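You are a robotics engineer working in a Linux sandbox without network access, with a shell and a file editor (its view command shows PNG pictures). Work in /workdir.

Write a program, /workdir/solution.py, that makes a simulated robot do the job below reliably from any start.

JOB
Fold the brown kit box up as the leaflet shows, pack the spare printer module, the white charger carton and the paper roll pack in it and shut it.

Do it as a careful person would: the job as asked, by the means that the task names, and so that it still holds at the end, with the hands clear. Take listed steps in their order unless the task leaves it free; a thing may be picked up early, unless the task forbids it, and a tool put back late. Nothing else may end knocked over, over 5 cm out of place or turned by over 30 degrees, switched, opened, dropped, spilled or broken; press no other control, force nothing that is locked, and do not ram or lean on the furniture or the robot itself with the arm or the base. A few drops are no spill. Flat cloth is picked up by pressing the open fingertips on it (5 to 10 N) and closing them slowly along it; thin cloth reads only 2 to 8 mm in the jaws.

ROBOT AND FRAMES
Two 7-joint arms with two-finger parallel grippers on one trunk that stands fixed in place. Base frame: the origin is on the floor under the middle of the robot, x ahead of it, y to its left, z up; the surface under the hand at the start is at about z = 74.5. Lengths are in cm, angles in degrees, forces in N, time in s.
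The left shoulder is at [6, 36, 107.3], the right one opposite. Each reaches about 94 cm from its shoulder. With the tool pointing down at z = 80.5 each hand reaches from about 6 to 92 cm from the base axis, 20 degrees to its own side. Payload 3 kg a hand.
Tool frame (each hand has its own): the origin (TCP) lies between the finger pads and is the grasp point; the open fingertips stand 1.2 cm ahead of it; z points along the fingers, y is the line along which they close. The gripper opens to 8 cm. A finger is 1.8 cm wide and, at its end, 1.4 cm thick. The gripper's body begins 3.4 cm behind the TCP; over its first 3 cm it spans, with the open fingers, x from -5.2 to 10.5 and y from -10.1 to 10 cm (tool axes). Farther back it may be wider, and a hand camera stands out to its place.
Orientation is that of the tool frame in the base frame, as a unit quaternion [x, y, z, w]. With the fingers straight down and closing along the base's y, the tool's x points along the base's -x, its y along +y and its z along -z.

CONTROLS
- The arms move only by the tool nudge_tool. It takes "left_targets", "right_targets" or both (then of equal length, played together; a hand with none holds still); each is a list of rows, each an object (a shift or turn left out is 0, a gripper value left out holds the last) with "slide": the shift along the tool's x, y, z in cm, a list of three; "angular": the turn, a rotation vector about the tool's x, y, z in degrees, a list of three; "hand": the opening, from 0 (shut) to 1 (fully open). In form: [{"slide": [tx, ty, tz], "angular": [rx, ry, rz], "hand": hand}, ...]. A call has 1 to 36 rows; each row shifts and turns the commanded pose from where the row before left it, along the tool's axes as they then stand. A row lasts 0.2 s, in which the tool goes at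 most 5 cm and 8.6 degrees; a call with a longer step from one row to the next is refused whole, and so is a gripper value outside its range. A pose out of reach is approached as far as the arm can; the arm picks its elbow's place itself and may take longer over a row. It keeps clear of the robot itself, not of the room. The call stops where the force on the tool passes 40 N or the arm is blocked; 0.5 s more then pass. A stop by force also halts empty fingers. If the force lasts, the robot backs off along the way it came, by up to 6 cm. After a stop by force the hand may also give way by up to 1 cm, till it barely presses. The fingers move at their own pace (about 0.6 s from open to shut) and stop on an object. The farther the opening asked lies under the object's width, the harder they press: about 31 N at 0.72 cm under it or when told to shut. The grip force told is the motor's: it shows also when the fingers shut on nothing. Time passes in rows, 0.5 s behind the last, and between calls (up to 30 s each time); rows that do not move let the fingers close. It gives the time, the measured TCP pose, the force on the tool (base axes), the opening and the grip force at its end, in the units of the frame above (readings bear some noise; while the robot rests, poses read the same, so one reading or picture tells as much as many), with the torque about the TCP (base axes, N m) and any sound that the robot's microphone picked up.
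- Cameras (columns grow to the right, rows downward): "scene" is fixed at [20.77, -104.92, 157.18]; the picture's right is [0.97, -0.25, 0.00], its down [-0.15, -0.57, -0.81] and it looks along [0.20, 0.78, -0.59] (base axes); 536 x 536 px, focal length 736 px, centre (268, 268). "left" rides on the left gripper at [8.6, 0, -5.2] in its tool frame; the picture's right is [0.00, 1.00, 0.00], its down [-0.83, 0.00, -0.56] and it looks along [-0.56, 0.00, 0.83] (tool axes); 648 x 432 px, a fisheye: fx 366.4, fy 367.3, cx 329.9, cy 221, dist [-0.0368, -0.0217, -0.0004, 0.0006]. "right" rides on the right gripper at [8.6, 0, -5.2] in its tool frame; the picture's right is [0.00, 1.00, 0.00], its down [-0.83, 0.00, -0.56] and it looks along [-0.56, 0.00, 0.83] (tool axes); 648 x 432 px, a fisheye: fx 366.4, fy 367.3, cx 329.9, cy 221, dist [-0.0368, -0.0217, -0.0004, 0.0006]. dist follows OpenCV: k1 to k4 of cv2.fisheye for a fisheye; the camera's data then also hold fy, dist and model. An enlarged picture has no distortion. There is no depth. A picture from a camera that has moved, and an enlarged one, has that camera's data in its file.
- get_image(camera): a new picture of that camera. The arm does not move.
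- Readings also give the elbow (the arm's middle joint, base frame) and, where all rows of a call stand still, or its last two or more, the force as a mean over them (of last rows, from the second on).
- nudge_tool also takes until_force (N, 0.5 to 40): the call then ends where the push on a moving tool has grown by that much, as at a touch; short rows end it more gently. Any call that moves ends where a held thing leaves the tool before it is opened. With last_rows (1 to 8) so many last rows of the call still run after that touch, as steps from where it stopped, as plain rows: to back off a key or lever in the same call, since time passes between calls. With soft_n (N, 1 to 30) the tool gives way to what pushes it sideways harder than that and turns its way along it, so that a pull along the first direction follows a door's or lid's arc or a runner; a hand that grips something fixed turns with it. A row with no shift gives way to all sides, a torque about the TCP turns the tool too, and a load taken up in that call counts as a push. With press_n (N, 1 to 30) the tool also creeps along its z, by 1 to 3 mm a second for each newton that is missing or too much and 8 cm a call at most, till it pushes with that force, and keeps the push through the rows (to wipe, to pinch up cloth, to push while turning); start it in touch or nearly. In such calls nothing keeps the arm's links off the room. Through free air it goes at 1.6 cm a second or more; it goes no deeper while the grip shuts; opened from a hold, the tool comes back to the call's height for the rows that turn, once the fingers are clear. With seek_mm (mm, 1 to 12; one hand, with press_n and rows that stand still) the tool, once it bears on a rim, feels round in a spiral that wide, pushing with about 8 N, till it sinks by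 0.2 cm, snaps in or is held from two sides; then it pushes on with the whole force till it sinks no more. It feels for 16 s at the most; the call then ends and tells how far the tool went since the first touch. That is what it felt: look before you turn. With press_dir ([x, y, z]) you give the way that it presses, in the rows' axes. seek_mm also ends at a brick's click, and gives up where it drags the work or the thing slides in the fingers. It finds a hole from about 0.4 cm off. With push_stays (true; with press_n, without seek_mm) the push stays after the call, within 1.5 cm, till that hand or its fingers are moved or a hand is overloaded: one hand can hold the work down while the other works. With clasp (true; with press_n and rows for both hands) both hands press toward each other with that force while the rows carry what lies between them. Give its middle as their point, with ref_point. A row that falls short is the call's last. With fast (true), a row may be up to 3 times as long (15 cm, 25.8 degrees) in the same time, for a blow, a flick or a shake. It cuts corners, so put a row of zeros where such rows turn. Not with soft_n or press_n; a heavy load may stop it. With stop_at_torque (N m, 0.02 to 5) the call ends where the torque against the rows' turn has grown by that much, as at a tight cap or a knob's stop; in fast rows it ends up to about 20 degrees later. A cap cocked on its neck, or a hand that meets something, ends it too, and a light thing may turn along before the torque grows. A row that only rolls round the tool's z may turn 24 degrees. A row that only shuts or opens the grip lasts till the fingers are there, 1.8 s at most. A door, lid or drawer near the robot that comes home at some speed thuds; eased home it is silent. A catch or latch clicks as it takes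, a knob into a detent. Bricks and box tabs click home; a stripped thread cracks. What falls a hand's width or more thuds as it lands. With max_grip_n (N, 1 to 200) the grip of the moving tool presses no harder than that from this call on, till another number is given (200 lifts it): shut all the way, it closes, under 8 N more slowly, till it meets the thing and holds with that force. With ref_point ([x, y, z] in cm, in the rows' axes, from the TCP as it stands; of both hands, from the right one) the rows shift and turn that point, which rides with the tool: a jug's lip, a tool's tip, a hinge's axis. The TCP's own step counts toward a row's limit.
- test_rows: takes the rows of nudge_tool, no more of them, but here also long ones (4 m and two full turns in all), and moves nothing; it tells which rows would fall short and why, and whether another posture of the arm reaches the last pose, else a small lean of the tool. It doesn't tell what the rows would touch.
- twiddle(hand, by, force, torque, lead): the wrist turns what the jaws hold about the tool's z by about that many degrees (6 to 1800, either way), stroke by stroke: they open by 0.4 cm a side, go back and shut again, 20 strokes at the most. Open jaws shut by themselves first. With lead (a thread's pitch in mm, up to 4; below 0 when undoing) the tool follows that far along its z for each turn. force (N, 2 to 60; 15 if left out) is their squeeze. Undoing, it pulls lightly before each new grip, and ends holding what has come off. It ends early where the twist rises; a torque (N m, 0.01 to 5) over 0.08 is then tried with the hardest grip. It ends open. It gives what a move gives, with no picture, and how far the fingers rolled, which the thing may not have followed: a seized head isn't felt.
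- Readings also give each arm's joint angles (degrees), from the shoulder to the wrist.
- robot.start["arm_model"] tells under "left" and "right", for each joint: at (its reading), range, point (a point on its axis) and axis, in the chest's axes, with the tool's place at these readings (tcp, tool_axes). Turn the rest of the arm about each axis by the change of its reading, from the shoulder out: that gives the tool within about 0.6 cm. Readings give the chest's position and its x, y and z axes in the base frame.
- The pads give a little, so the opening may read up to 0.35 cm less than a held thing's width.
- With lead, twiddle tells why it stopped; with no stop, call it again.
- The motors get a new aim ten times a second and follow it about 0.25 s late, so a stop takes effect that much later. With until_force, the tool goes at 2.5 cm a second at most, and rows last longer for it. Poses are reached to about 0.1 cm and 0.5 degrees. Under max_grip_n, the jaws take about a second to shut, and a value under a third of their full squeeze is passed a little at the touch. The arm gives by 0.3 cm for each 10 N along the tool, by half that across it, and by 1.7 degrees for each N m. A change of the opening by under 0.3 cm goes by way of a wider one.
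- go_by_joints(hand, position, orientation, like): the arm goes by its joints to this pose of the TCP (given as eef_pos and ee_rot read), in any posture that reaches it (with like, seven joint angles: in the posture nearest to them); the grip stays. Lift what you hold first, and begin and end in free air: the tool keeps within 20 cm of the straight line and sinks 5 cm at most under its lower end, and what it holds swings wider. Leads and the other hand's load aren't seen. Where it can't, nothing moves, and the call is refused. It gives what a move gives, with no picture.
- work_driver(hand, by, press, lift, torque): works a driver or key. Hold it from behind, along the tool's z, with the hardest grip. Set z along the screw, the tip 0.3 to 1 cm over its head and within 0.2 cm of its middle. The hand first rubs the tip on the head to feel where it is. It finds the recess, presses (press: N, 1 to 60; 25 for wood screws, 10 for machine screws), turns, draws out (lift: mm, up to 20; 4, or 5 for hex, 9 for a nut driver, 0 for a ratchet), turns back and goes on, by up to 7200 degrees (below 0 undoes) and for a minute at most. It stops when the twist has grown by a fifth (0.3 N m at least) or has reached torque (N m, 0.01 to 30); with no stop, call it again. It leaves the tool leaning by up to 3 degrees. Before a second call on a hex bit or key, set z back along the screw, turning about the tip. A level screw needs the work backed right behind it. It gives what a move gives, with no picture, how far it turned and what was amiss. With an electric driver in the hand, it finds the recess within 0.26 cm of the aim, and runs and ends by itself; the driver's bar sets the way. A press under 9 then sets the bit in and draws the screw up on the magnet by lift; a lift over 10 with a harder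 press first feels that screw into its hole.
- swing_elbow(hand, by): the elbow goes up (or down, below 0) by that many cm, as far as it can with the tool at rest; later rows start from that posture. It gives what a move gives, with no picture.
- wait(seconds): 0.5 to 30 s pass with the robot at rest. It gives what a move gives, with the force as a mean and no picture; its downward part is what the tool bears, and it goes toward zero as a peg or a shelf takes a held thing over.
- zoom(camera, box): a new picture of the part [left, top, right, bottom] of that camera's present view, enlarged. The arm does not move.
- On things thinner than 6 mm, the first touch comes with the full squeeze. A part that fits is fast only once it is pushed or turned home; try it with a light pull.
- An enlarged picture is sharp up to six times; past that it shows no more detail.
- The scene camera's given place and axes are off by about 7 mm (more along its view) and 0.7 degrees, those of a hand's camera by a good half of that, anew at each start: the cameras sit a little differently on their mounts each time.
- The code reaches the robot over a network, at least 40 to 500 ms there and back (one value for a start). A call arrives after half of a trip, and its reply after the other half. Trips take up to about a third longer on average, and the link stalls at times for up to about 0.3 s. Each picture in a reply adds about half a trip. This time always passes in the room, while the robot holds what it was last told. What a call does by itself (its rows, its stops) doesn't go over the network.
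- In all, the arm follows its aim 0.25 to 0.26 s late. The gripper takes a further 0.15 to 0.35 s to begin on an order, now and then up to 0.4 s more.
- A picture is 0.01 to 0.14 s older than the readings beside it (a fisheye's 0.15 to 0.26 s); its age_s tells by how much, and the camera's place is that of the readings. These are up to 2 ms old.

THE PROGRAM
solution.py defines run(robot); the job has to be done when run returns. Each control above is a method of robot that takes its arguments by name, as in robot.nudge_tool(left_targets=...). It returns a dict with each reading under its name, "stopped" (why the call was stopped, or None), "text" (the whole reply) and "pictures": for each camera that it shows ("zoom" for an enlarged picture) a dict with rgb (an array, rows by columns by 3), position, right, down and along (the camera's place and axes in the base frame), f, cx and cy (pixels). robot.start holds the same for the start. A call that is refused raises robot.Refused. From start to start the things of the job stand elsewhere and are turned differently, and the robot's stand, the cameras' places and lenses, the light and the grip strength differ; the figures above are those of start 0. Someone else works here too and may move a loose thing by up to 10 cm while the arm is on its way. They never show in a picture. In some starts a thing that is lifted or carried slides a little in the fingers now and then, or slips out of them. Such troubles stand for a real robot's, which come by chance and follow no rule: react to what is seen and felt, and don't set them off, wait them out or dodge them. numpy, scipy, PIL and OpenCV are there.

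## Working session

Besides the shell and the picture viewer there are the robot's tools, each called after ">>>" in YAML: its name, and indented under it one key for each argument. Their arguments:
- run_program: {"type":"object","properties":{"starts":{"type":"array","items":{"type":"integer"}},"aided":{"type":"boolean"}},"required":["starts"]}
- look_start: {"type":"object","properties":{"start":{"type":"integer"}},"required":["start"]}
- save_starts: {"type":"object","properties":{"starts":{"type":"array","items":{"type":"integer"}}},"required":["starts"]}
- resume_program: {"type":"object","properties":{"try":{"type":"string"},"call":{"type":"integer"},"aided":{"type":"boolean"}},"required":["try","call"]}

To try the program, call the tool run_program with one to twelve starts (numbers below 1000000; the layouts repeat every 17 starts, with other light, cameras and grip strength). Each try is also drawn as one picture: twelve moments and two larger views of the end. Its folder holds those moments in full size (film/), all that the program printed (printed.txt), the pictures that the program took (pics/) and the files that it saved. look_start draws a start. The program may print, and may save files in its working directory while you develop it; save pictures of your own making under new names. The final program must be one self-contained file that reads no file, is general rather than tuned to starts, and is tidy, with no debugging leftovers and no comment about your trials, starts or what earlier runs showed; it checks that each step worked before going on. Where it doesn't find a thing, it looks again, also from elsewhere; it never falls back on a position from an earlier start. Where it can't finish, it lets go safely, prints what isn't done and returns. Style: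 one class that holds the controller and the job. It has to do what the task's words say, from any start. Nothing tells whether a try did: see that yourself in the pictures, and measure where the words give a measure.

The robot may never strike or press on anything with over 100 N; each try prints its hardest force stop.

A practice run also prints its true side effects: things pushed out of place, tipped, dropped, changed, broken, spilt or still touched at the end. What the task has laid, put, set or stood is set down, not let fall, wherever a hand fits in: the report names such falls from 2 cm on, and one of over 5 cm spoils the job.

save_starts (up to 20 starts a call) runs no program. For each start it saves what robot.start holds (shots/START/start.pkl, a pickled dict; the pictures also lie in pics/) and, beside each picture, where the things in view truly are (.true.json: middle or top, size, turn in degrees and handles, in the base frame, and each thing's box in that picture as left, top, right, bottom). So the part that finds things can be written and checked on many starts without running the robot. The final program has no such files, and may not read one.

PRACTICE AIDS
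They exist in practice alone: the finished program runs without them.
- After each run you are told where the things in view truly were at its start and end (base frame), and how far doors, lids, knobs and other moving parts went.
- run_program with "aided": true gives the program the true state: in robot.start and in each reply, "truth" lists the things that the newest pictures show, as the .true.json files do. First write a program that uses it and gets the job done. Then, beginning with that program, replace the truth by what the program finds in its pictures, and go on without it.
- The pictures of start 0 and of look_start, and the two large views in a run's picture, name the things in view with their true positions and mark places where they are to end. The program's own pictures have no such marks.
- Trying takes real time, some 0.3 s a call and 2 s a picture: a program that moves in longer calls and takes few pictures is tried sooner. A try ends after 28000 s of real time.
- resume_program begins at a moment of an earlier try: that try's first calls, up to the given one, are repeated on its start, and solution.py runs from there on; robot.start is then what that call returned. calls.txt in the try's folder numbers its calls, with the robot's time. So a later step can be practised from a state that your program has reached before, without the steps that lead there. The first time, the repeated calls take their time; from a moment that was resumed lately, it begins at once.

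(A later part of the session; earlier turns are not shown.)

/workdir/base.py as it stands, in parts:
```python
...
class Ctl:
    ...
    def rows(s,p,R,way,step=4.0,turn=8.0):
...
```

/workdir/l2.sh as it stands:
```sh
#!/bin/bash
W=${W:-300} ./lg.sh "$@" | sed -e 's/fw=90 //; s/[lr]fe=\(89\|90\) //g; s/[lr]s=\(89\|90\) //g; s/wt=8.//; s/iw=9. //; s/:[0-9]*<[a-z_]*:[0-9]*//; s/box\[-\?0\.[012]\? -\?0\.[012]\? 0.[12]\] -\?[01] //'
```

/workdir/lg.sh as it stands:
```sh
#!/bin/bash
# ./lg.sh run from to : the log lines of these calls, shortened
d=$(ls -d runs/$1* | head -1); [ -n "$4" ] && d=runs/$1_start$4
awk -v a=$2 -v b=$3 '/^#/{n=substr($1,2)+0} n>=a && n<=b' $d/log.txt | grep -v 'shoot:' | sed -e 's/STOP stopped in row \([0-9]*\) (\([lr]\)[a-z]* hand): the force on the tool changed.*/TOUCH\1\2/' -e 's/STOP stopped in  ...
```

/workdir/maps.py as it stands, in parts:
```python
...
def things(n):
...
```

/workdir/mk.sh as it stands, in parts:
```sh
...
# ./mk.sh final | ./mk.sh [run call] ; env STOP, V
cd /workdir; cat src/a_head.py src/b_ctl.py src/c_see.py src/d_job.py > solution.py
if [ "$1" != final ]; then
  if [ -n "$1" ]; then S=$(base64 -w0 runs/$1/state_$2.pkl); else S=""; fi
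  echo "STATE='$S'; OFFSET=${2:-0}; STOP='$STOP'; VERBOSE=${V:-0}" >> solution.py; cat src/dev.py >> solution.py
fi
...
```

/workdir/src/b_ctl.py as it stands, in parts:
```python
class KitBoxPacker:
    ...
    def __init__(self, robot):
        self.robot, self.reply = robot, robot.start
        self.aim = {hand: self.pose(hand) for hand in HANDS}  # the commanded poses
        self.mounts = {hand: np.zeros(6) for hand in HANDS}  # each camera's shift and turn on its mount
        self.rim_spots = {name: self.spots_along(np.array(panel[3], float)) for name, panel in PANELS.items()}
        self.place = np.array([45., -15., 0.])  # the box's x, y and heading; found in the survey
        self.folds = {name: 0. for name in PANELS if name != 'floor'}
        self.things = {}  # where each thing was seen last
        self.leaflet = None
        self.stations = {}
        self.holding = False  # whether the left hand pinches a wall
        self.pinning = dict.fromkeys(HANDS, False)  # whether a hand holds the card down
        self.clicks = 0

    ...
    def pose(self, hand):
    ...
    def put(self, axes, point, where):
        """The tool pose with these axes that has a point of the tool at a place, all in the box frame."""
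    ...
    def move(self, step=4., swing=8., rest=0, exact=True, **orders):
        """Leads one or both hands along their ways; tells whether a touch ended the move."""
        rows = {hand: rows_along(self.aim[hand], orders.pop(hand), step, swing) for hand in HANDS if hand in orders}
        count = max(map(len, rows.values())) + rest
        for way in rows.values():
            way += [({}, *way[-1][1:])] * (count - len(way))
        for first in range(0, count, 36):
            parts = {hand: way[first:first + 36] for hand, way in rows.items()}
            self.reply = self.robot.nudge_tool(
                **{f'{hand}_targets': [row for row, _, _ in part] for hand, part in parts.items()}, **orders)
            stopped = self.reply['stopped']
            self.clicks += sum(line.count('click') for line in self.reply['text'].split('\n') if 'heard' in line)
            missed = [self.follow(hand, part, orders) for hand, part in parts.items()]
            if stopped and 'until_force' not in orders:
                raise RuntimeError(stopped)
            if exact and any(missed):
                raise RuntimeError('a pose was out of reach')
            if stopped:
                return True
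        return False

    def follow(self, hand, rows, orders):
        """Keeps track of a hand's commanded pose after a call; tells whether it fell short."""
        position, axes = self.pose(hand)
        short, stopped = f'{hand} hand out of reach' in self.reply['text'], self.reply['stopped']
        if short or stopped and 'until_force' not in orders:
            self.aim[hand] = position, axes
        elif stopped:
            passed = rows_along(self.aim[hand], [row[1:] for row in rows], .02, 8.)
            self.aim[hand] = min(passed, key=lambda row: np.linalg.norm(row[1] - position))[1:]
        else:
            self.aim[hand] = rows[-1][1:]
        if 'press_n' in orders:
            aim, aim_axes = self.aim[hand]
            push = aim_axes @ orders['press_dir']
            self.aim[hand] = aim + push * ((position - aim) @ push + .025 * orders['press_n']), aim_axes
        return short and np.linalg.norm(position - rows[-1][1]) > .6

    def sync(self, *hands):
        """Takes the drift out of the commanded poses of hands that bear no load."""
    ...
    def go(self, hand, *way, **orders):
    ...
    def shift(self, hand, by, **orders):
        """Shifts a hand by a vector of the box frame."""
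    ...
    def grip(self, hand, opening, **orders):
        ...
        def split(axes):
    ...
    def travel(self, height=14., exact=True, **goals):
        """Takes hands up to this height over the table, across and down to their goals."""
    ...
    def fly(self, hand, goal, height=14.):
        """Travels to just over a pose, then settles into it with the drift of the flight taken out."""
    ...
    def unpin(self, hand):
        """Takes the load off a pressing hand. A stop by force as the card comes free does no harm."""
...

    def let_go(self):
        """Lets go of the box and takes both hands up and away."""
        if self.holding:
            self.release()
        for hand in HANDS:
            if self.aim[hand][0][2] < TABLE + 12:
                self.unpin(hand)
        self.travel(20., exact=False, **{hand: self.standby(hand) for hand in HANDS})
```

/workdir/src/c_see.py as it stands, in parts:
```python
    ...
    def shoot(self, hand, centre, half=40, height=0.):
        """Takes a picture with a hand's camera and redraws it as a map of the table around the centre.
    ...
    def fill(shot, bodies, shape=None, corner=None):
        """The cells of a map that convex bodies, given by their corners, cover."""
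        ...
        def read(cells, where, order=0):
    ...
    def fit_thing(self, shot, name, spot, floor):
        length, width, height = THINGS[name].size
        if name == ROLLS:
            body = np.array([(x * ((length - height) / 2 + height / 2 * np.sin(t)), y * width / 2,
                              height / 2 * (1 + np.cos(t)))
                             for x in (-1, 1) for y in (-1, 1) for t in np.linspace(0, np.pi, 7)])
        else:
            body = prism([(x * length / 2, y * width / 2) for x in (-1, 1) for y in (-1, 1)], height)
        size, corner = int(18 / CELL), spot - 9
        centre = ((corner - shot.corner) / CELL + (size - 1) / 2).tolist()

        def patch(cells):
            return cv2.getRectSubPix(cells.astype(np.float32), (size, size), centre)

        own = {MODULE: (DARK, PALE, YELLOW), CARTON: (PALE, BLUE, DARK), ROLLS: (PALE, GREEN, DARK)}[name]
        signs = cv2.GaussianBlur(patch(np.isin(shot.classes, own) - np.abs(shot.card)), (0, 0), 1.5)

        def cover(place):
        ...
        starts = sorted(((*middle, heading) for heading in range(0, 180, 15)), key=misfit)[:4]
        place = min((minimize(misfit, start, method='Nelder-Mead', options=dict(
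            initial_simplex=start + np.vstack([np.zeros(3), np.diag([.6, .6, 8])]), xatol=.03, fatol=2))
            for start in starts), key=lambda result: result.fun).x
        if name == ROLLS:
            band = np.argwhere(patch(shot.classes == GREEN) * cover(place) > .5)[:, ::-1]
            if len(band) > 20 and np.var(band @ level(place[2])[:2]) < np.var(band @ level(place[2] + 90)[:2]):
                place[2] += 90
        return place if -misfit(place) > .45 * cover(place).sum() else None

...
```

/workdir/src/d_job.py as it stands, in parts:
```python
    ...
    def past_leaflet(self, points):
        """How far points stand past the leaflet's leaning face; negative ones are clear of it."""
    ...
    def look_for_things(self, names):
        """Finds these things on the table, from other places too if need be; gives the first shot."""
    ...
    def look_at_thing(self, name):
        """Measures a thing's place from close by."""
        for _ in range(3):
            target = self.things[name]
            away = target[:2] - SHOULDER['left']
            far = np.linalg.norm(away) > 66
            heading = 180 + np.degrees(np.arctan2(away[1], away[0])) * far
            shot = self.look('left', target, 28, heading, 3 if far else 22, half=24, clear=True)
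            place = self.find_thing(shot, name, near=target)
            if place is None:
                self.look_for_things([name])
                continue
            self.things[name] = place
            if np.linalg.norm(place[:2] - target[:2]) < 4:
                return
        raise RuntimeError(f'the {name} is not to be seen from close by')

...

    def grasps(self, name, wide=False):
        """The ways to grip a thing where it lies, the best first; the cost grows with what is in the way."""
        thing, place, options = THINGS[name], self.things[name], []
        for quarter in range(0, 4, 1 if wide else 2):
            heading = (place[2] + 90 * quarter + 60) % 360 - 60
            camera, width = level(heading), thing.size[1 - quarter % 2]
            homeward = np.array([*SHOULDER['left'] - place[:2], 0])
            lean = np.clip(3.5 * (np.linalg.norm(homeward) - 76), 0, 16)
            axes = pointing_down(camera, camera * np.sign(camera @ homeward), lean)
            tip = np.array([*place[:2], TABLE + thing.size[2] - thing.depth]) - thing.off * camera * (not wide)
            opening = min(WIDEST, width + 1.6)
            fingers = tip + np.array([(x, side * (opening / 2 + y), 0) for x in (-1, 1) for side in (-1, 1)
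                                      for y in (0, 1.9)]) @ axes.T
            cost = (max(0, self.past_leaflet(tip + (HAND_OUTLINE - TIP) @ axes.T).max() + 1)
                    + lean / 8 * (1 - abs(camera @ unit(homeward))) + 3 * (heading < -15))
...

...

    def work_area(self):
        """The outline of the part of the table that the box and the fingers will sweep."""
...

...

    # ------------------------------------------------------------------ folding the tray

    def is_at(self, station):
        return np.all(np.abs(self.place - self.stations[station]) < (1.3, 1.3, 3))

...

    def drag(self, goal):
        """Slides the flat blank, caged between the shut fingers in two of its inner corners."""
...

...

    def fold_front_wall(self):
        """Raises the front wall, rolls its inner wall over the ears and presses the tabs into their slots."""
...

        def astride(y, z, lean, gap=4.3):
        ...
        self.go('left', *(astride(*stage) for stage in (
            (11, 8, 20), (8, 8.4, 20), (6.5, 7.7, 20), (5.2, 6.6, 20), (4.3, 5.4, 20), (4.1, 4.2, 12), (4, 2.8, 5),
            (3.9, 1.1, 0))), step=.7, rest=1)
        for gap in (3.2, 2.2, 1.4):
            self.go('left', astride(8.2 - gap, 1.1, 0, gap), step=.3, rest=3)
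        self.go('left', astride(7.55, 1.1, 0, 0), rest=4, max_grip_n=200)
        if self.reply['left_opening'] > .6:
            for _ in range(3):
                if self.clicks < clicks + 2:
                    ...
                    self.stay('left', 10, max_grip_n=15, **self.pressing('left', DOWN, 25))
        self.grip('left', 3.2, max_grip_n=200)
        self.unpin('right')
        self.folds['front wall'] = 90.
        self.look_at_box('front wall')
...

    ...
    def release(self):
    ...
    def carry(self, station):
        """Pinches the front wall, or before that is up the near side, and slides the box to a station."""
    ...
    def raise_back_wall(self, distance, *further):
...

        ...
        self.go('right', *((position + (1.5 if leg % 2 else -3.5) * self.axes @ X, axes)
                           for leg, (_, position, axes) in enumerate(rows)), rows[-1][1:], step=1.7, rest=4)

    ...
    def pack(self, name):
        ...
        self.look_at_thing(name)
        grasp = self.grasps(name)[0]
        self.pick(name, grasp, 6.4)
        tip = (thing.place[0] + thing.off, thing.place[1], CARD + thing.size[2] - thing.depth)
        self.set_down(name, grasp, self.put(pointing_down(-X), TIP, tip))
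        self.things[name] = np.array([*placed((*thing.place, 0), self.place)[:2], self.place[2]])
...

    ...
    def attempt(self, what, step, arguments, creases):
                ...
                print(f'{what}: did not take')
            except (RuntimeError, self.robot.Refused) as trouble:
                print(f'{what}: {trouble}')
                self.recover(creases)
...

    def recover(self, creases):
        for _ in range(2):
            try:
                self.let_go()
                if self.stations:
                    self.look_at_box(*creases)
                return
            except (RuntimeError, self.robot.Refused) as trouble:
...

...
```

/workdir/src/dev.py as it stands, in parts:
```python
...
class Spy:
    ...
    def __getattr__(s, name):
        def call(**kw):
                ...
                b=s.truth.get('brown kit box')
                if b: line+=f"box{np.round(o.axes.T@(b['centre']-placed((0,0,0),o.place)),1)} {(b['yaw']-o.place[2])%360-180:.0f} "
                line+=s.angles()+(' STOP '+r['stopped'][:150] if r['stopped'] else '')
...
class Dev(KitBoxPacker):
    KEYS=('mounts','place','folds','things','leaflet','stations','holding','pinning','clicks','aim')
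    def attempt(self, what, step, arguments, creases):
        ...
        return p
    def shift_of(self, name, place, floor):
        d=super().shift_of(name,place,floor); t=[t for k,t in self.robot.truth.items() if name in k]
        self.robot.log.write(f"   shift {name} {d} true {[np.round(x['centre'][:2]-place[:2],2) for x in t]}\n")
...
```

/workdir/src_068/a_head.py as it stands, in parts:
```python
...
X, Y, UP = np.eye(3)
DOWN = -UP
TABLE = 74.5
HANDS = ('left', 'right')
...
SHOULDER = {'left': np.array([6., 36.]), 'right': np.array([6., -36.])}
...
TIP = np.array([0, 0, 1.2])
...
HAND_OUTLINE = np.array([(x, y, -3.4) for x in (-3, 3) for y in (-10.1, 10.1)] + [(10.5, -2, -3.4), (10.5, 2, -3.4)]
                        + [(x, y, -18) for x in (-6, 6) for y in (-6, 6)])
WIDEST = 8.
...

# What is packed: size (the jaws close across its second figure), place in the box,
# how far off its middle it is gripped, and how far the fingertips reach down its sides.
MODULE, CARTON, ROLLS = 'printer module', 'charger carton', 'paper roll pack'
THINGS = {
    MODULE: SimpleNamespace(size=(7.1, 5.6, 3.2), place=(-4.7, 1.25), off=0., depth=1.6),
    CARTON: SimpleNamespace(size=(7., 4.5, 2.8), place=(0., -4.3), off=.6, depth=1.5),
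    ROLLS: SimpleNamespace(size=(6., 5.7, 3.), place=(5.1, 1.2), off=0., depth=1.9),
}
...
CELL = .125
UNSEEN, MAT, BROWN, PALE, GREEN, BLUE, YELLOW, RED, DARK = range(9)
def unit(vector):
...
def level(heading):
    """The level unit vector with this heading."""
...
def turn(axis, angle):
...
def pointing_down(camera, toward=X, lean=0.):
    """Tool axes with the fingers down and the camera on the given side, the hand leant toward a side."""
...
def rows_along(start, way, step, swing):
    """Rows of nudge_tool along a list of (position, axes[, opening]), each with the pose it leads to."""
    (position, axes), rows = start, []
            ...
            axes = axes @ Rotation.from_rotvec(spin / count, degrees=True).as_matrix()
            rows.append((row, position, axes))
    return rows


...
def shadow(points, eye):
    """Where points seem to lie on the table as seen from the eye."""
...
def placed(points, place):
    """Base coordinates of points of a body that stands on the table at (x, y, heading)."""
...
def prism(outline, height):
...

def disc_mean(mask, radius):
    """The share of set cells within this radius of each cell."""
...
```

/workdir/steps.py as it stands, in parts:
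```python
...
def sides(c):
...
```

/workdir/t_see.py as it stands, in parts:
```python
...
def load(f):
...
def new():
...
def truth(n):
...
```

View /workdir/pics/v.png

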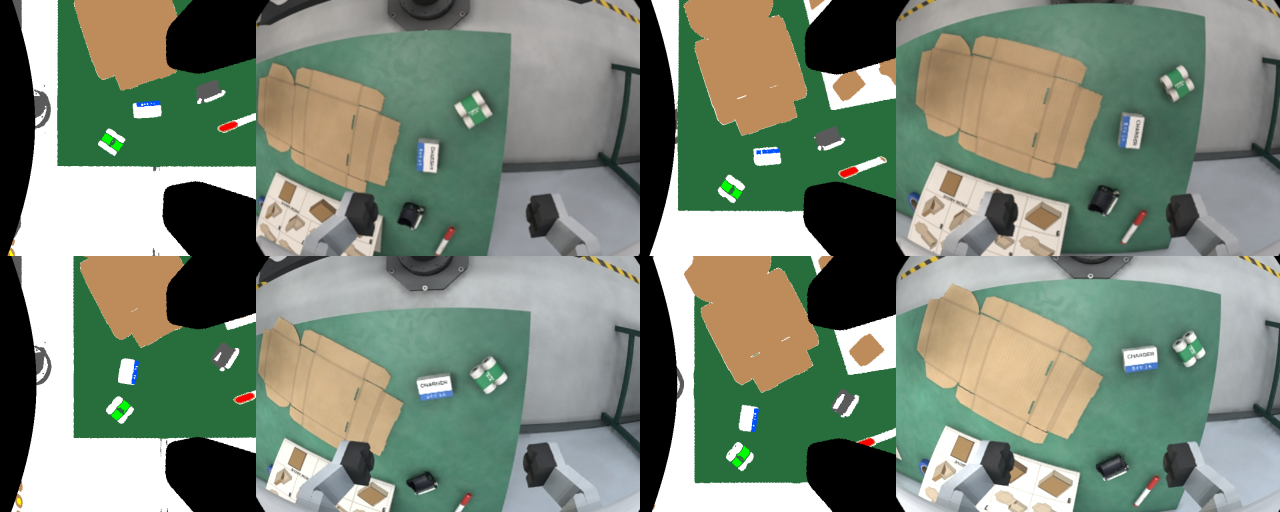

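```bash
cd /workdir && for d in runs/06[789]_start*; do echo -n "${d#runs/}: "; awk '/== find/{f=1} /== fold the far side/{f=0} f' $d/log.txt | grep -o "'near side': array([^)]*)\|locate True \[[^]]*\]" | sed 's/locate True//; s/.near side.: array//; s/  */ /g' | tr '\n' ' '; echo; done | cut -c1-250
cat > t_mod.py <<'EOF'
import glob,json,re,pickle
exec(open('t_see.py').read().split("if __name__")[0])
class FakeRobot:
    def get_image(s,camera): return {'pictures':{camera:s.p}}
data=[]
for d in sorted(glob.glob('runs/06[89]_start*')):
    n=int(d.split('start')[1]); T=truth(n)['spare printer module']; tp=np.array([*T['centre'][:2],T['yaw']])
    st=sorted(glob.glob(d+'/state_*.pkl'),key=lambda f:int(re.findall(r'\d+',f)[-1]))[-1]
    for f in sorted(glob.glob(d+'/pics/*_left.png'))[1:6]:
        k=new(); k.mounts=pickle.load(open(st,'rb'))[0]['mounts']; k.robot=FakeRobot(); k.robot.p=load(f); k.reply={'left_opening':8}
        shot=k.shoot('left',tp,12)
        if np.mean(shot.classes[48:144,48:144]==UNSEEN)>.05: continue
        data.append((k,shot,tp,f))
print(len(data))
def score(L,W,H,top):
    r=[]
    for k,shot,tp,f in data:
        body=prism([(x*L/2,y*W/2) for x in (-1,1) for y in (-1,1)],H); body[1,:,:2]*=top
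        m=k.fill(shot,[placed(body,tp)]); s=np.isin(shot.classes,(DARK,PALE,YELLOW))-np.abs(shot.card)
        r.append((np.sum(s*m),np.sum(s*m)/m.sum()))
    r=np.array(r); return r[:,0].mean(),r[:,1].mean(),r[:,1].min()
res=[(score(L,W,H,t),L,W,H,t) for L in (6.3,6.7,7.1) for W in (4.8,5.2,5.6) for H in (2.4,2.8,3.2) for t in (1,.85)]
res.sort(reverse=True)
for r in res[:6]: print(np.round(r[0],2),r[1:])
print(np.round(score(7.1,5.6,3.2,1),2))
EOF
python3 t_mod.py
```

```text
067_start0: ([ 42., -10., -5.])  [42.14 -9.44 -5.34] 
067_start1: ([ 42., -10., -5.])  [ 43.3 -10.14 -6.89]  [42.78 -9.98 -6.14]  [43.02 -9.95 -6.62] 
067_start2: ([ 42., -10., -5.])  [43.19 -9.99 -6.68]  [43.1 -9.95 -6.41]  [43.02 -9.97 -6.4 ]  [42.98 -9.93 -6.38]  [43.05 -9.97 -6.4 ]  [42.84 -9.92 -6.33]  [43.13 -9.95 -6.88] 
067_start3: ([ 44.25, -10. , -5. ])  [ 45.5 -10.09 -6.69]  [45.39 -9.99 -6.68]  [ 45.13 -10.07 -6.01]  [ 45.36 -10.03 -6.47] 
068_start4: ([ 42., -10., -5.])  [ 41.12 -10.58 -11.53]  [ 41.05 -10.59 -11.49]  [ 41.1 -10.07 -10.39]  [42.99 -9.43 -4.02]  [43.28 -9.33 -4.58] 
068_start5: ([ 42., -10., -5.])  [ 43.9 -5.15 -11.18]  [ 41.17 -10.64 -2.92]  [ 41.4 -10.64 -3.28] 
068_start6: ([ 42., -10., -5.])  [ 43.09 -12.76 -12.17]  [ 43.11 -12.76 -12.2 ]  [ 43.09 -12.72 -12.21]  [ 43.1 -12.75 -12.19] 
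068_start7: ([ 44.25, -10. , -5. ])  [ 45.76 -10.14 -7.83]  [ 44.53 -10.09 -5.3 ]  [ 44.67 -10.05 -5.71] 
069_start10: ([ 42., -10., -5.])  [ 40.34 -10.64 -8.47]  [ 41.05 -10.24 -8.98]  [ 41.41 -10.34 -9.74]  [ 41.68 -10.27 -9.53]  [43.43 -9.44 -1.92]  [43.5 -9.49 -1.98]  [42.41 -9.96 -5.51]  [42.65 -9.9 -6.1 ] 
069_start11: ([ 44.25, -10. , -5. ])  [ 55.34 -17.93 -27.57]  [ 55.34 -17.95 -27.6 ]  [ 55.33 -17.96 -27.59]  [ 55.34 -17.94 -27.57] 
069_start6: ([ 42., -10., -5.])  [ 43.11 -12.75 -12.17]  [ 42.36 -10.41 -8.09]  [42.11 -9.99 -5.89]  [42.29 -9.94 -6.27] 
069_start7: ([ 44.25, -10. , -5. ])  [ 45.97 -10.17 -7.69]  [ 44.78 -10.01 -5.2 ]  [44.9 -9.95 -5.71] 
069_start8: ([ 42., -10., -5.])  [ 52.54 -18.14 -18.38]  [ 52.54 -18.14 -18.37]  [ 52.53 -18.15 -18.35]  [ 52.52 -18.13 -18.36] 
069_start9: ([ 42., -10., -5.])  [ 41.8 -10.47 -4.41]  [ 41.93 -10.42 -4.7 ] 
33
[2384.24    0.77    0.51] (6.3, 4.8, 3.2, 1)
[2376.79    0.72    0.46] (6.3, 5.2, 3.2, 1)
[2369.55    0.75    0.51] (6.3, 5.2, 2.8, 1)
[2345.67    0.8     0.53] (6.3, 4.8, 2.8, 1)
[2344.88    0.72    0.45] (6.7, 4.8, 3.2, 1)
[2336.94    0.75    0.48] (6.7, 4.8, 2.8, 1)
[2059.      0.53    0.27]
```

```bash
cd /workdir && for d in runs/069_start{6,7,9,10}; do echo "${d#runs/}: "; grep -o 'HELD.*\|MOVED.*\|shift [pc].*' $d/log.txt | sed 's/  */ /g; s/HELD//; s/true .array//' | uniq | tr '\n' ' ' | cut -c1-900; echo; done
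```

```text
069_start6: 
shift paper roll pack [0.14 0.1 2.46] ([-0.09, 0.18])] [ 0.3 -0. 0.8]t0 [0.2 0. 0.8]t0 [0.3 0. 0.8]t0 [0.2 0. 0.8]t0 [ 0.2 -0. 0.8]t0 MOVED r module[-1.6 6.6 0. ]t0 MOVED r module[-0.7 2.4 0. ]t0 shift printer module [inf inf inf] ([-4.71, 9.53])] shift printer module [-0.32 0.21 2.77] ([-0.16, 0.3 ])] [0.2 0.1 1.4]t0 [0.2 0.1 1.3]t0 [ 0.2 -0. 1.3]t0 [0.2 0.1 1.3]t0 [0.3 0. 1.3]t0 shift charger carton [0.15 0.03 1.69] ([-0.01, 0.15])] [ 0.2 -0.1 1.1]t0 [0.2 0. 1.1]t0 [ 0.2 -0. 1.1]t0 [ 0.2 -0.1 1.1]t0 [0.2 0. 1.1]t0 

069_start7: 
shift paper roll pack [0.27 0.04 0.79] ([-0.2 , 0.13])] [ 0.3 -0.1 0.9]t0 [0.3 0. 0.9]t0 [ 0.3 -0.1 0.9]t0 [0.2 0. 0.9]t0 [ 0.2 -0.1 0.9]t0 shift charger carton [-0.04 -0.04 -0.99] ([-0.03, 0.15])] [0.3 0. 1. ]t0 [ 0.3 -0. 1. ]t0 [ 0.4 -0. 1. ]t0 [0.3 0. 1. ]t0 shift printer module [-0.15 0.05 -2.87] ([0.05, 0.2 ])] [0.1 0. 1.5]t0 [0.2 0.1 1.4]t0 [ 0.2 -0. 1.4]t0 [0.2 0. 1.4]t0 shift charger carton [ 0.16 0.07 -1.46] ([-0.1 , 0.17])] [0.8 0. 0.9]t0 [ 0.9 -0. 1. ]t0 [0.9 0.1 0.9]t0 [0.9 0. 1. ]t0 shift paper roll pack [0.27 0.08 0.07] ([-0.11, 0.1 ])] [-0. -0.1 0.8]t0 [-0. 0. 0.8]t0 [-0.1 -0. 0.8]t0 [ 0. -0. 0.8]t0 [-0. 0. 0.8]t0 

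069_start9: 
shift paper roll pack [0.21 0.38 0.65] ([-0.04, 0.07])] [-0.1 -0. 0.8]t0 [-0. 0. 0.8]t1 [-0. -0. 0.8]t0 [-0. 0. 0.8]t0 shift charger carton [ 0.06 -0.2 -0.18] ([ 0.03, -0.05])] [-0.2 -0. 1. ]t0 [-0.2 -0.1 1. ]t0 [-0.1 0. 1. ]t0 [-0.2 -0. 1. ]t1 [-0.1 0.1 1. ]t0 

069_start10: 
shift printer module [-0.17 0.15 -0.28] ([0.03, 0.1 ])] [0. 0.1 1.2]t0 [-0. -0. 1.2]t0 [-0.1 0. 1.3]t0 [0. 0. 1.3]t1 [-0. -0. 1.2]t0 shift paper roll pack [-0.09 0.41 -1.01] ([-0.09, 0.05])] [ 0.1 -0. 0.9]t0 [0. 0. 0.9]t0 [ 0. -0. 0.9]t0 [ 0.1 -0. 0.9]t0 [ 0.1 -0.1 0.9]t0 shift printer module [-0.25 -0.08 0.37] ([ 0.05, -0.07])] [ 0.1 -0. 1.2]t0 [0.1 0. 1.3]t0 [0.1 0.1 1.3]t1 [ 0.1 -0. 1.3]t0 shift charger carton [ 0.03 0.2 -0.57] ([-0.01, -0.05])] [ 0.6 -0.1 1. ]t0 [ 0.6 -0. 1. ]t0 [ 0.7 -0. 1. ]t0 [ 0.7 -0. 0.9]t0 [0.7 0. 1. ]t0 [0.6 0. 1. ]t0 shift paper roll pack [0.2 0.1 0.61] ([ 0. , -0.1])] [0.1 0. 0.9]t0 [ 0.1 -0. 0.9]t0 [0.1 0. 0.9]t0 [ 0.1 -0. 0.8]t0 [ 0.1 -0. 0.9]t0 
```

```bash
cd /workdir && W=200 ./l2.sh 068 30 48 5 | sed 's/MOVED.*//'
```

```text
#30 60 lead:843<<genexpr>:850 l[-11.11 15.64 1.67] F[0.4 0.2 0.5] o0.0 r[11. -29.35 1.68] F[-0.3 0.5 -0.1] o0.0 
#31 61 lead:843<<genexpr>:850 l[-11.12 15.71 1.38] F[-0.6 -0.1 -0.9] o0.0 r[11. -29.35 1.48] F[-0.2 0.3 -0.5] o0.0 
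#32 62 lead:843<<genexpr>:850 l[-10.54 15.11 1.38] F[-0.1 -0.2 0.4] o0.0 r[10.38 -28.6 1.34] F[0. 0. 0.] o0.0 
#33 65 lead:843<<genexpr>:853 l[-10.63 15.13 1.31] F[-0.3 0.5 -0.4] o0.0 r[10.43 -28.77 1.39] F[1.5 -0.6 2.2] o0.0 box[0.9 -0.1 0.2] -1 
#34 68 lead:843<<genexpr>:853 l[-10.62 15.18 1.3] F[-1. 1.2 -0.2] o0.0 r[10.41 -28.73 1.29] F[0.7 -2.2 0.1] o0.0 box[1. -0.1 0.2] -1 
#35 70 lead:843<<genexpr>:853 l[-10.54 15.16 1.46] F[-1.2 1.6 0.2] o0.0 r[10.52 -28.65 1.33] F[0.9 -2.7 0.5] o0.0 box[1.1 -0. 0.2] -1 rfe=2 
#36 72 drag l[-10.57 15.11 2.44] F[-1.1 1.1 0.1] o0.0 r[10.42 -28.71 2.34] F[1.1 -1.4 -0.4] o0.0 box[1. -0. 0.2] -1 bw=2 l=2 rfe=10
#37 75 look l[-1.75 40.04 25.87] F[0.4 0.3 0.] o0.0 r[2.42 -6.74 29.23] F[-0.5 0.5 0.6] o8.0 box[1. 4.9 1.1] -5 bw=2 iw=1 lbe=1 l=2 rbe=1 rfe=9 rs=1 wt=2 
 locate False [42. -10. -5.] share 0.45 
#39 78 look l[-1.41 40.03 25.99] F[0.4 -0.6 -0.2] o0.0 r[0.96 -5.97 37.14] F[-0.1 0.1 0.2] o8.0 box[1. 4.9 1.1] -5 bw=2 fw=2 iw=1 lbe=1 l=2 rbe=1 rfe=9 rs=1 wt=2
 locate True [43.9 -5.15 -11.18] share 0.80 
#41 82 drag l[-11. 15.7 2.5] F[1.2 0.2 0.2] o0.0 r[11.06 -29.65 2.42] F[0.1 0.4 0.4] o0.01 box[-0.5 -0.1 1.1] 1 bw=2 fw=2 iw=1 lbe=1 l=2 lf=1 rbe=1 rfe=9 rs=1 wt=2
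#42 83 lead:843<<genexpr>:850 l[-11.01 15.67 1.52] F[-0.1 -0.4 -0.3] o0.0 r[10.71 -29.34 1.65] F[0.2 0. 0.1] o0.01 box[-0.5 -0.1 1.1] 1 bw=2 fw=2 iw=1 lbe=1 l=2 lf=1 rbe=1 rfe=9 rs=1 wt=2
#43 84 lead:843<<genexpr>:850 l[-11.01 15.66 1.38] F[0.1 -1.4 0.5] o0.0 r[10.72 -29.34 1.41] F[-0.6 -0.7 -0.7] o0.01 box[-0.5 -0.1 1.1] 1 bw=2 fw=2 iw=1 lbe=1 l=2 lf=1 rbe=1 rfe=9 rs=1 wt=2
#44 85 lead:843<<genexpr>:850 l[-10.47 15.11 1.3] F[0.2 0.6 0.6] o0.0 r[10.21 -28.74 1.32] F[0.4 -0.4 -0.8] o0.01 box[-0.1 -0.4 1.] 0 bw=2 fw=2 iw=1 lbe=1 l=2 lf=1 rbe=1 rfe=9 rs=1 wt=2
#45 88 lead:843<<genexpr>:853 l[-10.38 15.05 1.47] F[-0.7 -0.8 -0.9] o0.0 r[10.28 -28.75 1.29] F[0. -0.4 -0.3] o0.01 fw=1 iw=1 lbe=1 lf=1 rbe=1 rfe=8 wt=1 
#46 90 lead:843<<genexpr>:853 l[-10.39 15.07 1.39] F[0.3 0.6 -0.3] o0.0 r[10.13 -28.71 1.33] F[0.5 -0.6 -0.5] o0.01 iw=1 lbe=1 lf=1 rbe=1 rfe=7 wt=1 
#47 92 drag l[-10.48 15.11 2.39] F[-0.5 -0. 0.1] o0.0 r[10.13 -28.67 2.34] F[0.5 0.6 -0.9] o0.01 iw=1 lbe=1 lf=1 rbe=1 rfe=7 wt=1
#48 95 look l[0.75 40.89 25.93] F[-0.1 0.8 0.3] o0.0 r[1.93 -6.89 29.09] F[-0.7 0.6 0.4] o8.0 iw=1 lbe=1 lf=1 rbe=1 rfe=7 wt=1
```

```bash
cd /workdir && for d in 068_start4 069_start7 069_start10; do echo "--- $d"; grep 'fold_front_wall:10\(0[4-9]\|1[0-9]\|2[0-9]\)' runs/$d/log.txt | grep -v unpin | tail -9 | sed -e 's/[lr]fe=\(88\|89\|90\) //g; s/[lr]s=\(89\|90\|91\) //g; s/[lr]be=-2. //g; s/<[a-z_]*:[0-9]*//; s/fold_front_wall//; s/box\[[^]]*\] -\?[0-9]//; s/  */ /g' | cut -c5-110; done
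```

```text
--- 068_start4
--- 069_start7
 392 :1015 l[-3.36 6.66 2.33] F[ 0.5 -3. 1.2] o3.19 fw=90 iw=56 wt=97
 393 :1015 l[-3.37 6.99 2.38] F[ 0.8 -8.2 -0.1] o2.43 fw=89 iw=64 wt=96
 395 :1015 l[-3.34 7.38 2.54] F[ 1.1 -7.8 1. ] o1.71 fw=89 iw=91 wt=78
 397 :1016 l[-3.3 7.76 2.61] F[-0.4 -0.7 4.5] o0.89 fw=90 iw=108 wt=73
 398 :1020 l[-3.32 7.73 2.62] F[-0.2 -0.1 -0. ] o3.01 fw=90 iw=102 wt=78
 401 :1021 l[-3.25 7.73 2.53] F[ 1.6 0.2 -0.1] o0.9 fw=90 iw=103 wt=78
 405 :1022 l[-3.23 7.72 2.5 ] F[-7. 8.7 25.2] o0.9 fw=90 iw=101 wt=79
 408 :1023 l[-3.14 7.74 2.05] F[-3.7 7.7 23.1] o0.95 fw=90 iw=100 wt=81 !!heard: click, click
 411 grip:268 l[-3.16 7.75 2.08] F[0.4 0.2 0.1] o3.23 fw=90 iw=98 wt=81
--- 069_start10
 448 :1015 l[-3.35 6.43 2.32] F[ 0.3 -2.5 0.1] o3.31 fw=89 iw=54 lbe=-19 wt=97
 449 :1015 l[-3.32 6.89 2.34] F[ 0.2 -4.2 0.4] o2.48 fw=89 iw=63 lbe=-19 wt=96
 451 :1015 l[-3.3 7.2 2.48] F[-0.3 -5.9 2.1] o1.9 fw=89 iw=86 lbe=-19 wt=81
 453 :1016 l[-3.29 7.35 2.53] F[-2.2 -1.1 5.5] o1.52 fw=90 iw=98 lbe=-19 wt=73
 455 :1020 l[-3.35 7.5 2.63] F[ 0.2 -1.9 -0.5] o3.03 fw=88 iw=88 lbe=-19 wt=76
 457 :1021 l[-3.26 7.67 2.73] F[-1.2 4. 4.8] o0.89 fw=90 iw=110 lbe=-19 wt=70
 461 :1022 l[-3.17 7.65 2.2 ] F[-5.2 10.5 24.4] o0.9 fw=90 iw=100 lbe=-19 wt=80 !!heard: click, click
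 463 :1023 l[-3.12 7.65 2.02] F[-4.5 10.3 24.1] o0.97 fw=90 iw=97 lbe=-19 wt=83
 466 grip:268 l[-3.13 7.67 2.05] F[0.2 0. 0.2] o3.25 fw=90 iw=95 lbe=-19 wt=84
```

```bash
cd /workdir && cat > sub.py <<'EOF'
def sub(f,a,b):
    s=open(f).read(); assert s.count(a)==1,(f,a[:80],s.count(a)); open(f,'w').write(s.replace(a,b))
def between(f,a,b,new):
    s=open(f).read(); assert s.count(a)==1,(f,a,s.count(a)); i=s.index(a); j=s.index(b,i); open(f,'w').write(s[:i]+new+s[j:])
A,B,S,J='src/a_head.py','src/b_ctl.py','src/c_see.py','src/d_job.py'
EOF
python3 - <<'EOF'
exec(open('sub.py').read())
# rows keep their waypoint's opening
sub(A,"rows.append((row, position, axes))","rows.append((row, position, axes, *opening))")
sub(A,"each with the pose it leads to.","each with where it leads.")
sub(A,'''# What is packed: size (the jaws close across its second figure), place in the box,
# how far off its middle it is gripped, and how far the fingertips reach down its sides.''','''# What is packed: size (the jaws close across its second figure), by how much it looks smaller, place in
# the box, how far off its middle it is gripped, and how far the fingertips reach down its sides.''')
sub(A,"size=(7.1, 5.6, 3.2), place","size=(7.1, 5.6, 3.2), slimmer=(.8, .7, .1), place")
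sub(A,"size=(7., 4.5, 2.8), place","size=(7., 4.5, 2.8), slimmer=(0, 0, 0), place")
sub(A,"size=(6., 5.7, 3.), place","size=(6., 5.7, 3.), slimmer=(0, 0, 0), place")
sub(A,'''def disc_mean(''','''def body_of(name, margin=0.):
    """The corners of a convex body that looks like this thing, standing at the origin."""
    length, width, height = np.subtract(THINGS[name].size, THINGS[name].slimmer) + (2 * margin, 2 * margin, 0)
    if name != ROLLS:
        return prism([(x * length / 2, y * width / 2) for x in (-1, 1) for y in (-1, 1)], height)
    return np.array([(x * (length - height + height * np.sin(t)) / 2, y * width / 2, height / 2 * (1 + np.cos(t)))
                     for x in (-1, 1) for y in (-1, 1) for t in np.linspace(0, np.pi, 7)])


def disc_mean(''')
between(S,"        length, width, height = THINGS[name].size\n        if name == ROLLS:","        size, corner =","        body, height = body_of(name), THINGS[name].size[2]\n")
sub(S,"> .45 * cover(place).sum()","> .4 * cover(place).sum()")
sub(B,"        self.pinning = dict","        self.load = None  # the grasp with which the left hand carries a thing\n        self.pinning = dict")
sub(B,'''            missed = [self.follow''','''            if stopped and 'left the tool' in stopped and not (self.holding or self.load):
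                # Card that lay against both fingers has come away, which is no loss: go on from here.
                done = min(first + int(stopped.split()[3]), count - 1)
                self.sync(*rows)
                return self.move(step, swing, exact=exact, **orders,
                                 **{hand: [row[1:] for row in way[done:]] for hand, way in rows.items()})
            missed = [self.follow''')
sub(B,"[row for row, _, _ in part]","[row[0] for row in part]")
sub(B,"passed = rows_along(self.aim[hand], [row[1:] for row in rows], .02, 8.)","passed = rows_along(self.aim[hand], [row[1:3] for row in rows], .02, 8.)")
sub(B,"self.aim[hand] = rows[-1][1:]","self.aim[hand] = rows[-1][1:3]")
between(B,"    def let_go(self):","        self.travel(20.",'''    def let_go(self):
        """Puts back what is carried, lets go of the box and takes both hands up and away.

        A hand that holds the card down rises last, so that the other one cannot lift the box.
        """
        grasp, self.load = self.load, None
        if grasp and abs(self.reply['left_opening'] - grasp.width) < 1:
            self.set_down(grasp, grasp.pose)
        if self.holding:
            self.release()
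        for hand in sorted(HANDS, key=self.pinning.get):
            if self.aim[hand][0][2] < TABLE + 12:
                self.unpin(hand)
                self.shift(hand, 5 * UP, step=1.5, exact=False)
''')
# carrying things
between(J,"    def grasps(self, name, wide=False):","    def work_area(self):",'''    def crowding(self, name, fingers):
        """How far the corners of two fingers beside a thing reach into other things and the tray's walls."""
        depth = 0.
        for other in self.things.keys() - {name}:
            local = (fingers - placed((0, 0, 0), self.things[other])) @ turn(UP, self.things[other][2])
            depth += max(0, .3 - (np.abs(local[..., :2]) - np.divide(THINGS[other].size[:2], 2)).max(-1).min())
        if self.folds['front wall'] > 80:
            for corners in (fingers - placed((0, 0, 0), self.place)) @ self.axes:
                outside = (np.abs(corners[:, :2]) - (9.66, 7.55)).max(1)
                between_ears = np.all(np.abs(corners[:, 0]) < 3.4) and np.all(corners[:, 1] < 0)
                depth += max(0, .4 + min(outside.max(), -outside.min())) * (not between_ears)
        return depth

    def grasps(self, name, wide=False):
        """The ways to grip a thing where it lies, the best first; the cost grows with what is in the way."""
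        thing, place, options = THINGS[name], self.things[name], []
        for quarter in range(0, 4, 1 if wide else 2):
            heading = (place[2] + 90 * quarter + 60) % 360 - 60
            camera, width = level(heading), thing.size[1 - quarter % 2]
            homeward = np.array([*SHOULDER['left'] - place[:2], 0])
            lean = np.clip(3.5 * (np.linalg.norm(homeward) - 76), 0, 16)
            axes = pointing_down(camera, camera * np.sign(camera @ homeward), lean)
            tip = np.array([*place[:2], TABLE + thing.size[2] - thing.depth]) - thing.off * camera * (not wide)
            opening = min(WIDEST, width + 1.6)
            fingers = tip + np.array([[(x, side * (opening / 2 + y), 0) for x in (-1, 1) for y in (0, 1.9)]
                                      for side in (-1, 1)]) @ axes.T
            cost = (max(0, self.past_leaflet(tip + (HAND_OUTLINE - TIP) @ axes.T).max() + 1)
                    + self.crowding(name, fingers) + lean / 8 * (1 - abs(camera @ unit(homeward))) + 3 * (heading < -15))
            options.append(SimpleNamespace(
                name=name, cost=cost, liking=cost + .3 * (quarter % 2) + abs(heading - 180) / 900, heading=heading,
                lean=lean, pose=(tip - axes @ TIP, axes), width=width, opening=opening, across=quarter % 2))
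        return sorted(options, key=lambda option: option.liking)

    def is_awkward(self, name):
        """Tells whether a thing lies so that it cannot be gripped in the way in which it is packed."""
        grasp = self.grasps(name)[0]
        return grasp.cost > .2 or grasp.lean > 0

    def shift_of(self, name):
        """How far a thing under the left fingers has moved and turned since it was measured."""
        place, height = self.things[name], THINGS[name].size[2]
        shot = self.shoot('left', place, 16, height)
        # Pale things behind it must not draw the fit away.
        shot.classes *= self.fill(shot, [placed(body_of(name, .3) - height * UP, place)])
        seen = self.fit_thing(shot, name, shadow(placed(height / 2 * DOWN, place), shot.eye), -height)
        if seen is None:
            return np.full(3, np.inf)
        return np.array([*(seen - place)[:2], (seen[2] - place[2] + 90) % 180 - 90])

    def pick(self, grasp):
        """Grips a thing and lifts it, over the tray's walls once these are up."""
        name, (position, axes) = grasp.name, grasp.pose
        self.fly('left', (position + (THINGS[name].depth + 1) * UP, axes, grasp.opening))
        if np.any(np.abs(self.shift_of(name)) > (.8, .8, 12)):
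            raise RuntimeError(f'the {name} is no longer where it was seen')
        if self.go('left', grasp.pose, step=.5, until_force=5) and self.pose('left')[0][2] > position[2] + .4:
            raise RuntimeError(f'a finger met something beside the {name}')
        if abs(self.grip('left', 0, max_grip_n=20) - grasp.width) > .5:
            self.grip('left', grasp.opening, max_grip_n=200)
            raise RuntimeError(f'the {name} was not between the fingers')
        self.load = grasp
        self.shift('left', self.lift() * UP, step=2)

    def lift(self):
        return 6.4 if self.folds['front wall'] > 80 else 4.

    def set_down(self, grasp, pose):
        """Carries the gripped thing level to over a pose, lowers it till it stands and lets go."""
        (position, axes), (goal, goal_axes) = self.aim['left'], pose
        height = grasp.pose[0][2] + self.lift()
        self.go('left', (np.array([*position[:2], height]), axes), step=2)
        if self.leaflet is not None and position[0] > self.leaflet[1, 0] - 3:
            self.go('left', (np.array([self.leaflet[1, 0] - 3, position[1], height]), axes), step=3)
        self.travel(0., left=(np.array([*goal[:2], height]), goal_axes))
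        if abs(self.reply['left_opening'] - grasp.width) > 1:
            raise RuntimeError(f'the {grasp.name} slipped out')
        self.go('left', (np.array([*goal[:2], height - .3]), goal_axes), step=.5)
        self.go('left', (goal + .5 * DOWN, goal_axes), step=.3, until_force=3)
        if self.load and self.pose('left')[0][2] > goal[2] + 1.8:
            raise RuntimeError(f'the {grasp.name} met something on its way down')
        self.load = None
        self.grip('left', grasp.width + .6, max_grip_n=200)
        self.shift('left', 7 * UP, step=1.5)

''')
between(J,"    def work_area(self):","    # ------------------------------------------------------------------ folding the tray",'''    def clearances(self, points):
        """How far points lie outside the part of the table that the box and the fingers will sweep."""
        corners = [placed([(x, y, 0) for x in (-wide, wide) for y in (-33, front)], place) for place, wide, front in (
            (self.place, 13, 17), (self.stations['near side'], 17, 19.5), (self.stations['walls'], 17, 23),
            (self.stations['lid'], 14, 12))]
        area = cv2.convexHull(np.concatenate(corners)[:, :2].astype(np.float32))
        return np.array([-cv2.pointPolygonTest(area, (float(x), float(y)), True) for x, y, *_ in points])

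    def put_aside(self, name, shot):
        """Moves a thing to the nearest free spot of the mat in a shot, turned so that it is easy to grip."""
        self.look_at_thing(name)
        own = self.fill(shot, [placed(body_of(name, 1.5), self.things[name])])
        room = cv2.erode(((shot.classes == MAT) | (own > 0)).astype(np.uint8),
                         np.ones((int(9 / CELL), int(9.5 / CELL))), borderValue=0)
        spots = shot.corner + 8 * CELL * np.argwhere(room[::8, ::8])[:, ::-1]
        spots = [spot for spot, clearance in zip(spots, self.clearances(spots))
                 if clearance > 5.2 and 30 < np.linalg.norm(spot - SHOULDER['left']) < 70
                 and self.past_leaflet(np.array([[*spot, TABLE]]))[0] < -12
                 and all(np.linalg.norm(spot - place[:2]) > 9 for other, place in self.things.items() if other != name)]
        if not spots:
            raise RuntimeError(f'there is no room to put the {name} aside')
        spot = min(spots, key=lambda spot: np.linalg.norm(spot - self.things[name][:2]))
        grasp = self.grasps(name, wide=True)[0]
        heading = min((90, 270) if grasp.across else (0, 180), key=lambda angle: abs(angle - grasp.heading))
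        spin, (position, axes) = turn(UP, heading - grasp.heading), grasp.pose
        offset = position - [*self.things[name][:2], 0]
        self.pick(grasp)
        self.set_down(grasp, (np.array([*spot, 0]) + spin @ offset, spin @ axes))
        self.things[name] = np.array([*spot, heading - 90 * grasp.across])

    def clear_the_way(self):
        """Moves aside each thing that lies in the work area or could not be packed from where it lies."""
        for _ in range(7):
            shot = self.look_for_things(THINGS)
            in_the_way = dict(zip(self.things, self.clearances(self.things.values()) < 4.4))
            names = [name for name in THINGS if in_the_way[name] or self.is_awkward(name)]
            if not names:
                return True
            self.put_aside(min(names, key=lambda name: self.grasps(name, wide=True)[0].liking - in_the_way[name]), shot)
        return False

''')
sub(J,'''        grasp = self.grasps(name)[0]
        self.pick(name, grasp, 6.4)
''','''        if self.is_awkward(name):
            self.put_aside(name, self.look_for_things([name]))
            self.look_at_thing(name)
        grasp = self.grasps(name)[0]
        self.pick(grasp)
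''')
sub(J,"self.set_down(name, grasp, self.put(","self.set_down(grasp, self.put(")
# stations
between(J,"    def is_at(self, station):","    def drag(self, goal):",'''    def is_at(self, station, short=(1.3, 1.3, 3)):
        error = self.place - self.stations[station]
        return np.all(error < (1.3, 1.3, 3)) and np.all(-error < short)

    def slide(self, station):
        """Brings the box to a station and lets go of it. The flat blank may stop short of the leaflet's side."""
        goal = self.stations[station].copy()
        if self.folds['near side'] < 8:
            for _ in range(4):
                if self.is_at(station, (2.5, 1.5, 7.5)):
                    return
                self.drag(goal)
                goal -= np.clip(self.place - self.stations[station], (0, -1, 0), (1, 1, 2))
            raise RuntimeError('the blank does not slide to its station')
        if self.folds['near side'] > 65 and not self.is_at(station):
            self.carry(station)
            self.release()
            self.shift('left', 7 * UP)

''')
sub(J,"for leg, (_, position, axes) in enumerate(rows))","for leg, (_, position, axes) in enumerate(rows))")
# front wall
between(J,"            (11, 8, 20), (8, 8.4, 20)","            for _ in range(3):\n                if self.clicks",'''            (11, 8, 20), (8, 8.4, 20), (6.5, 7.7, 20), (5.2, 6.6, 20), (4.3, 5.4, 20), (4.1, 4.2, 12), (4, 2.8, 5),
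            (4, 2.4, 0))), step=.7, rest=1)
        for gap, z in ((3.3, 2.), (2.3, 1.3), (1.4, 1.1)):  # the fingertip stays on the inner wall's face
            self.go('left', astride(8.2 - gap, z, 0, gap), step=.3, rest=3)
        self.go('left', astride(7.55, 1.1, 0, 0), rest=4, max_grip_n=200)
        if .6 < self.reply['left_opening'] < 2.4:
''')
sub(J,'''        self.grip('left', 3.2, max_grip_n=200)
        self.unpin('right')
''','''        self.grip('left', 3.2 if self.clicks > clicks else 6., max_grip_n=200)
        self.shift('left', 5.5 * UP, step=1.5, exact=False)
        self.unpin('right')
''')
sub(J,'''            except (RuntimeError, self.robot.Refused) as trouble:
                print(f'{what}: {trouble}')''','''            except Exception as trouble:
                print(f'{what}: {trouble}')''')
s=open(J).read().replace("except (RuntimeError, self.robot.Refused) as trouble:","except Exception as trouble:"); open(J,'w').write(s)
D='src/dev.py'
sub(D,'''    def shift_of(self, name, place, floor):
        d=super().shift_of(name,place,floor);''','''    def recover(self, creases):
        import traceback; self.robot.log.write('   TROUBLE '+' | '.join(l.strip() for l in traceback.format_exc().split('\\n')[-8:] if 'line' in l or 'Error' in l or 'Refused' in l).replace('File ','')[-300:]+'\\n')
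        super().recover(creases)
    def shift_of(self, name):
        place=self.things[name]; d=super().shift_of(name);''')
sub(D,"'holding','pinning'","'holding','load','pinning'")
sub(D,"box{np.round","box{np.round")
EOF
./mk.sh && python3 -m pyflakes solution.py 2>/dev/null | head; python3 t_find.py 2>&1 | cut -c1-150; sed -i 's/locate False\\|/locate False\\|TROUBLE\\|left the tool\\|/' rep.sh
```

```text
runs/069_start8/pics/016_left.png [ 35.97  13.85 120.04] [array([ 75.55,   3.06, 154.8 ]), array([ 57.14,   8.48, 175.42]), array([46.46, 18.24, 33.54
runs/069_start8/pics/018_left.png [ 42.1    0.09 119.84] [array([ 75.58,   3.18, 155.33]), array([ 57.07,   8.47, 175.69]), array([46.36, 18.25, 35.01
runs/069_start8/pics/021_left.png [ 34.21  26.18 120.07] [None, array([ 57.1 ,   8.52, 175.59]), array([46.43, 18.27, 34.46])]
runs/069_start11/pics/016_left.png [ 36.18  14.02 119.91] [array([ 80.36,   5.68, 119.32]), array([51.48, 10.3 , 99.67]), array([ 48.9 ,  21.69, 130.6
runs/069_start11/pics/018_left.png [ 42.27   0.11 119.96] [array([ 80.28,   5.77, 119.82]), array([51.54, 10.28, 98.79]), array([ 48.93,  21.69, 130. 
runs/069_start11/pics/021_left.png [ 34.44  26.01 120.17] [None, array([51.5 , 10.31, 99.39]), array([ 48.89,  21.72, 129.7 ])]
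```

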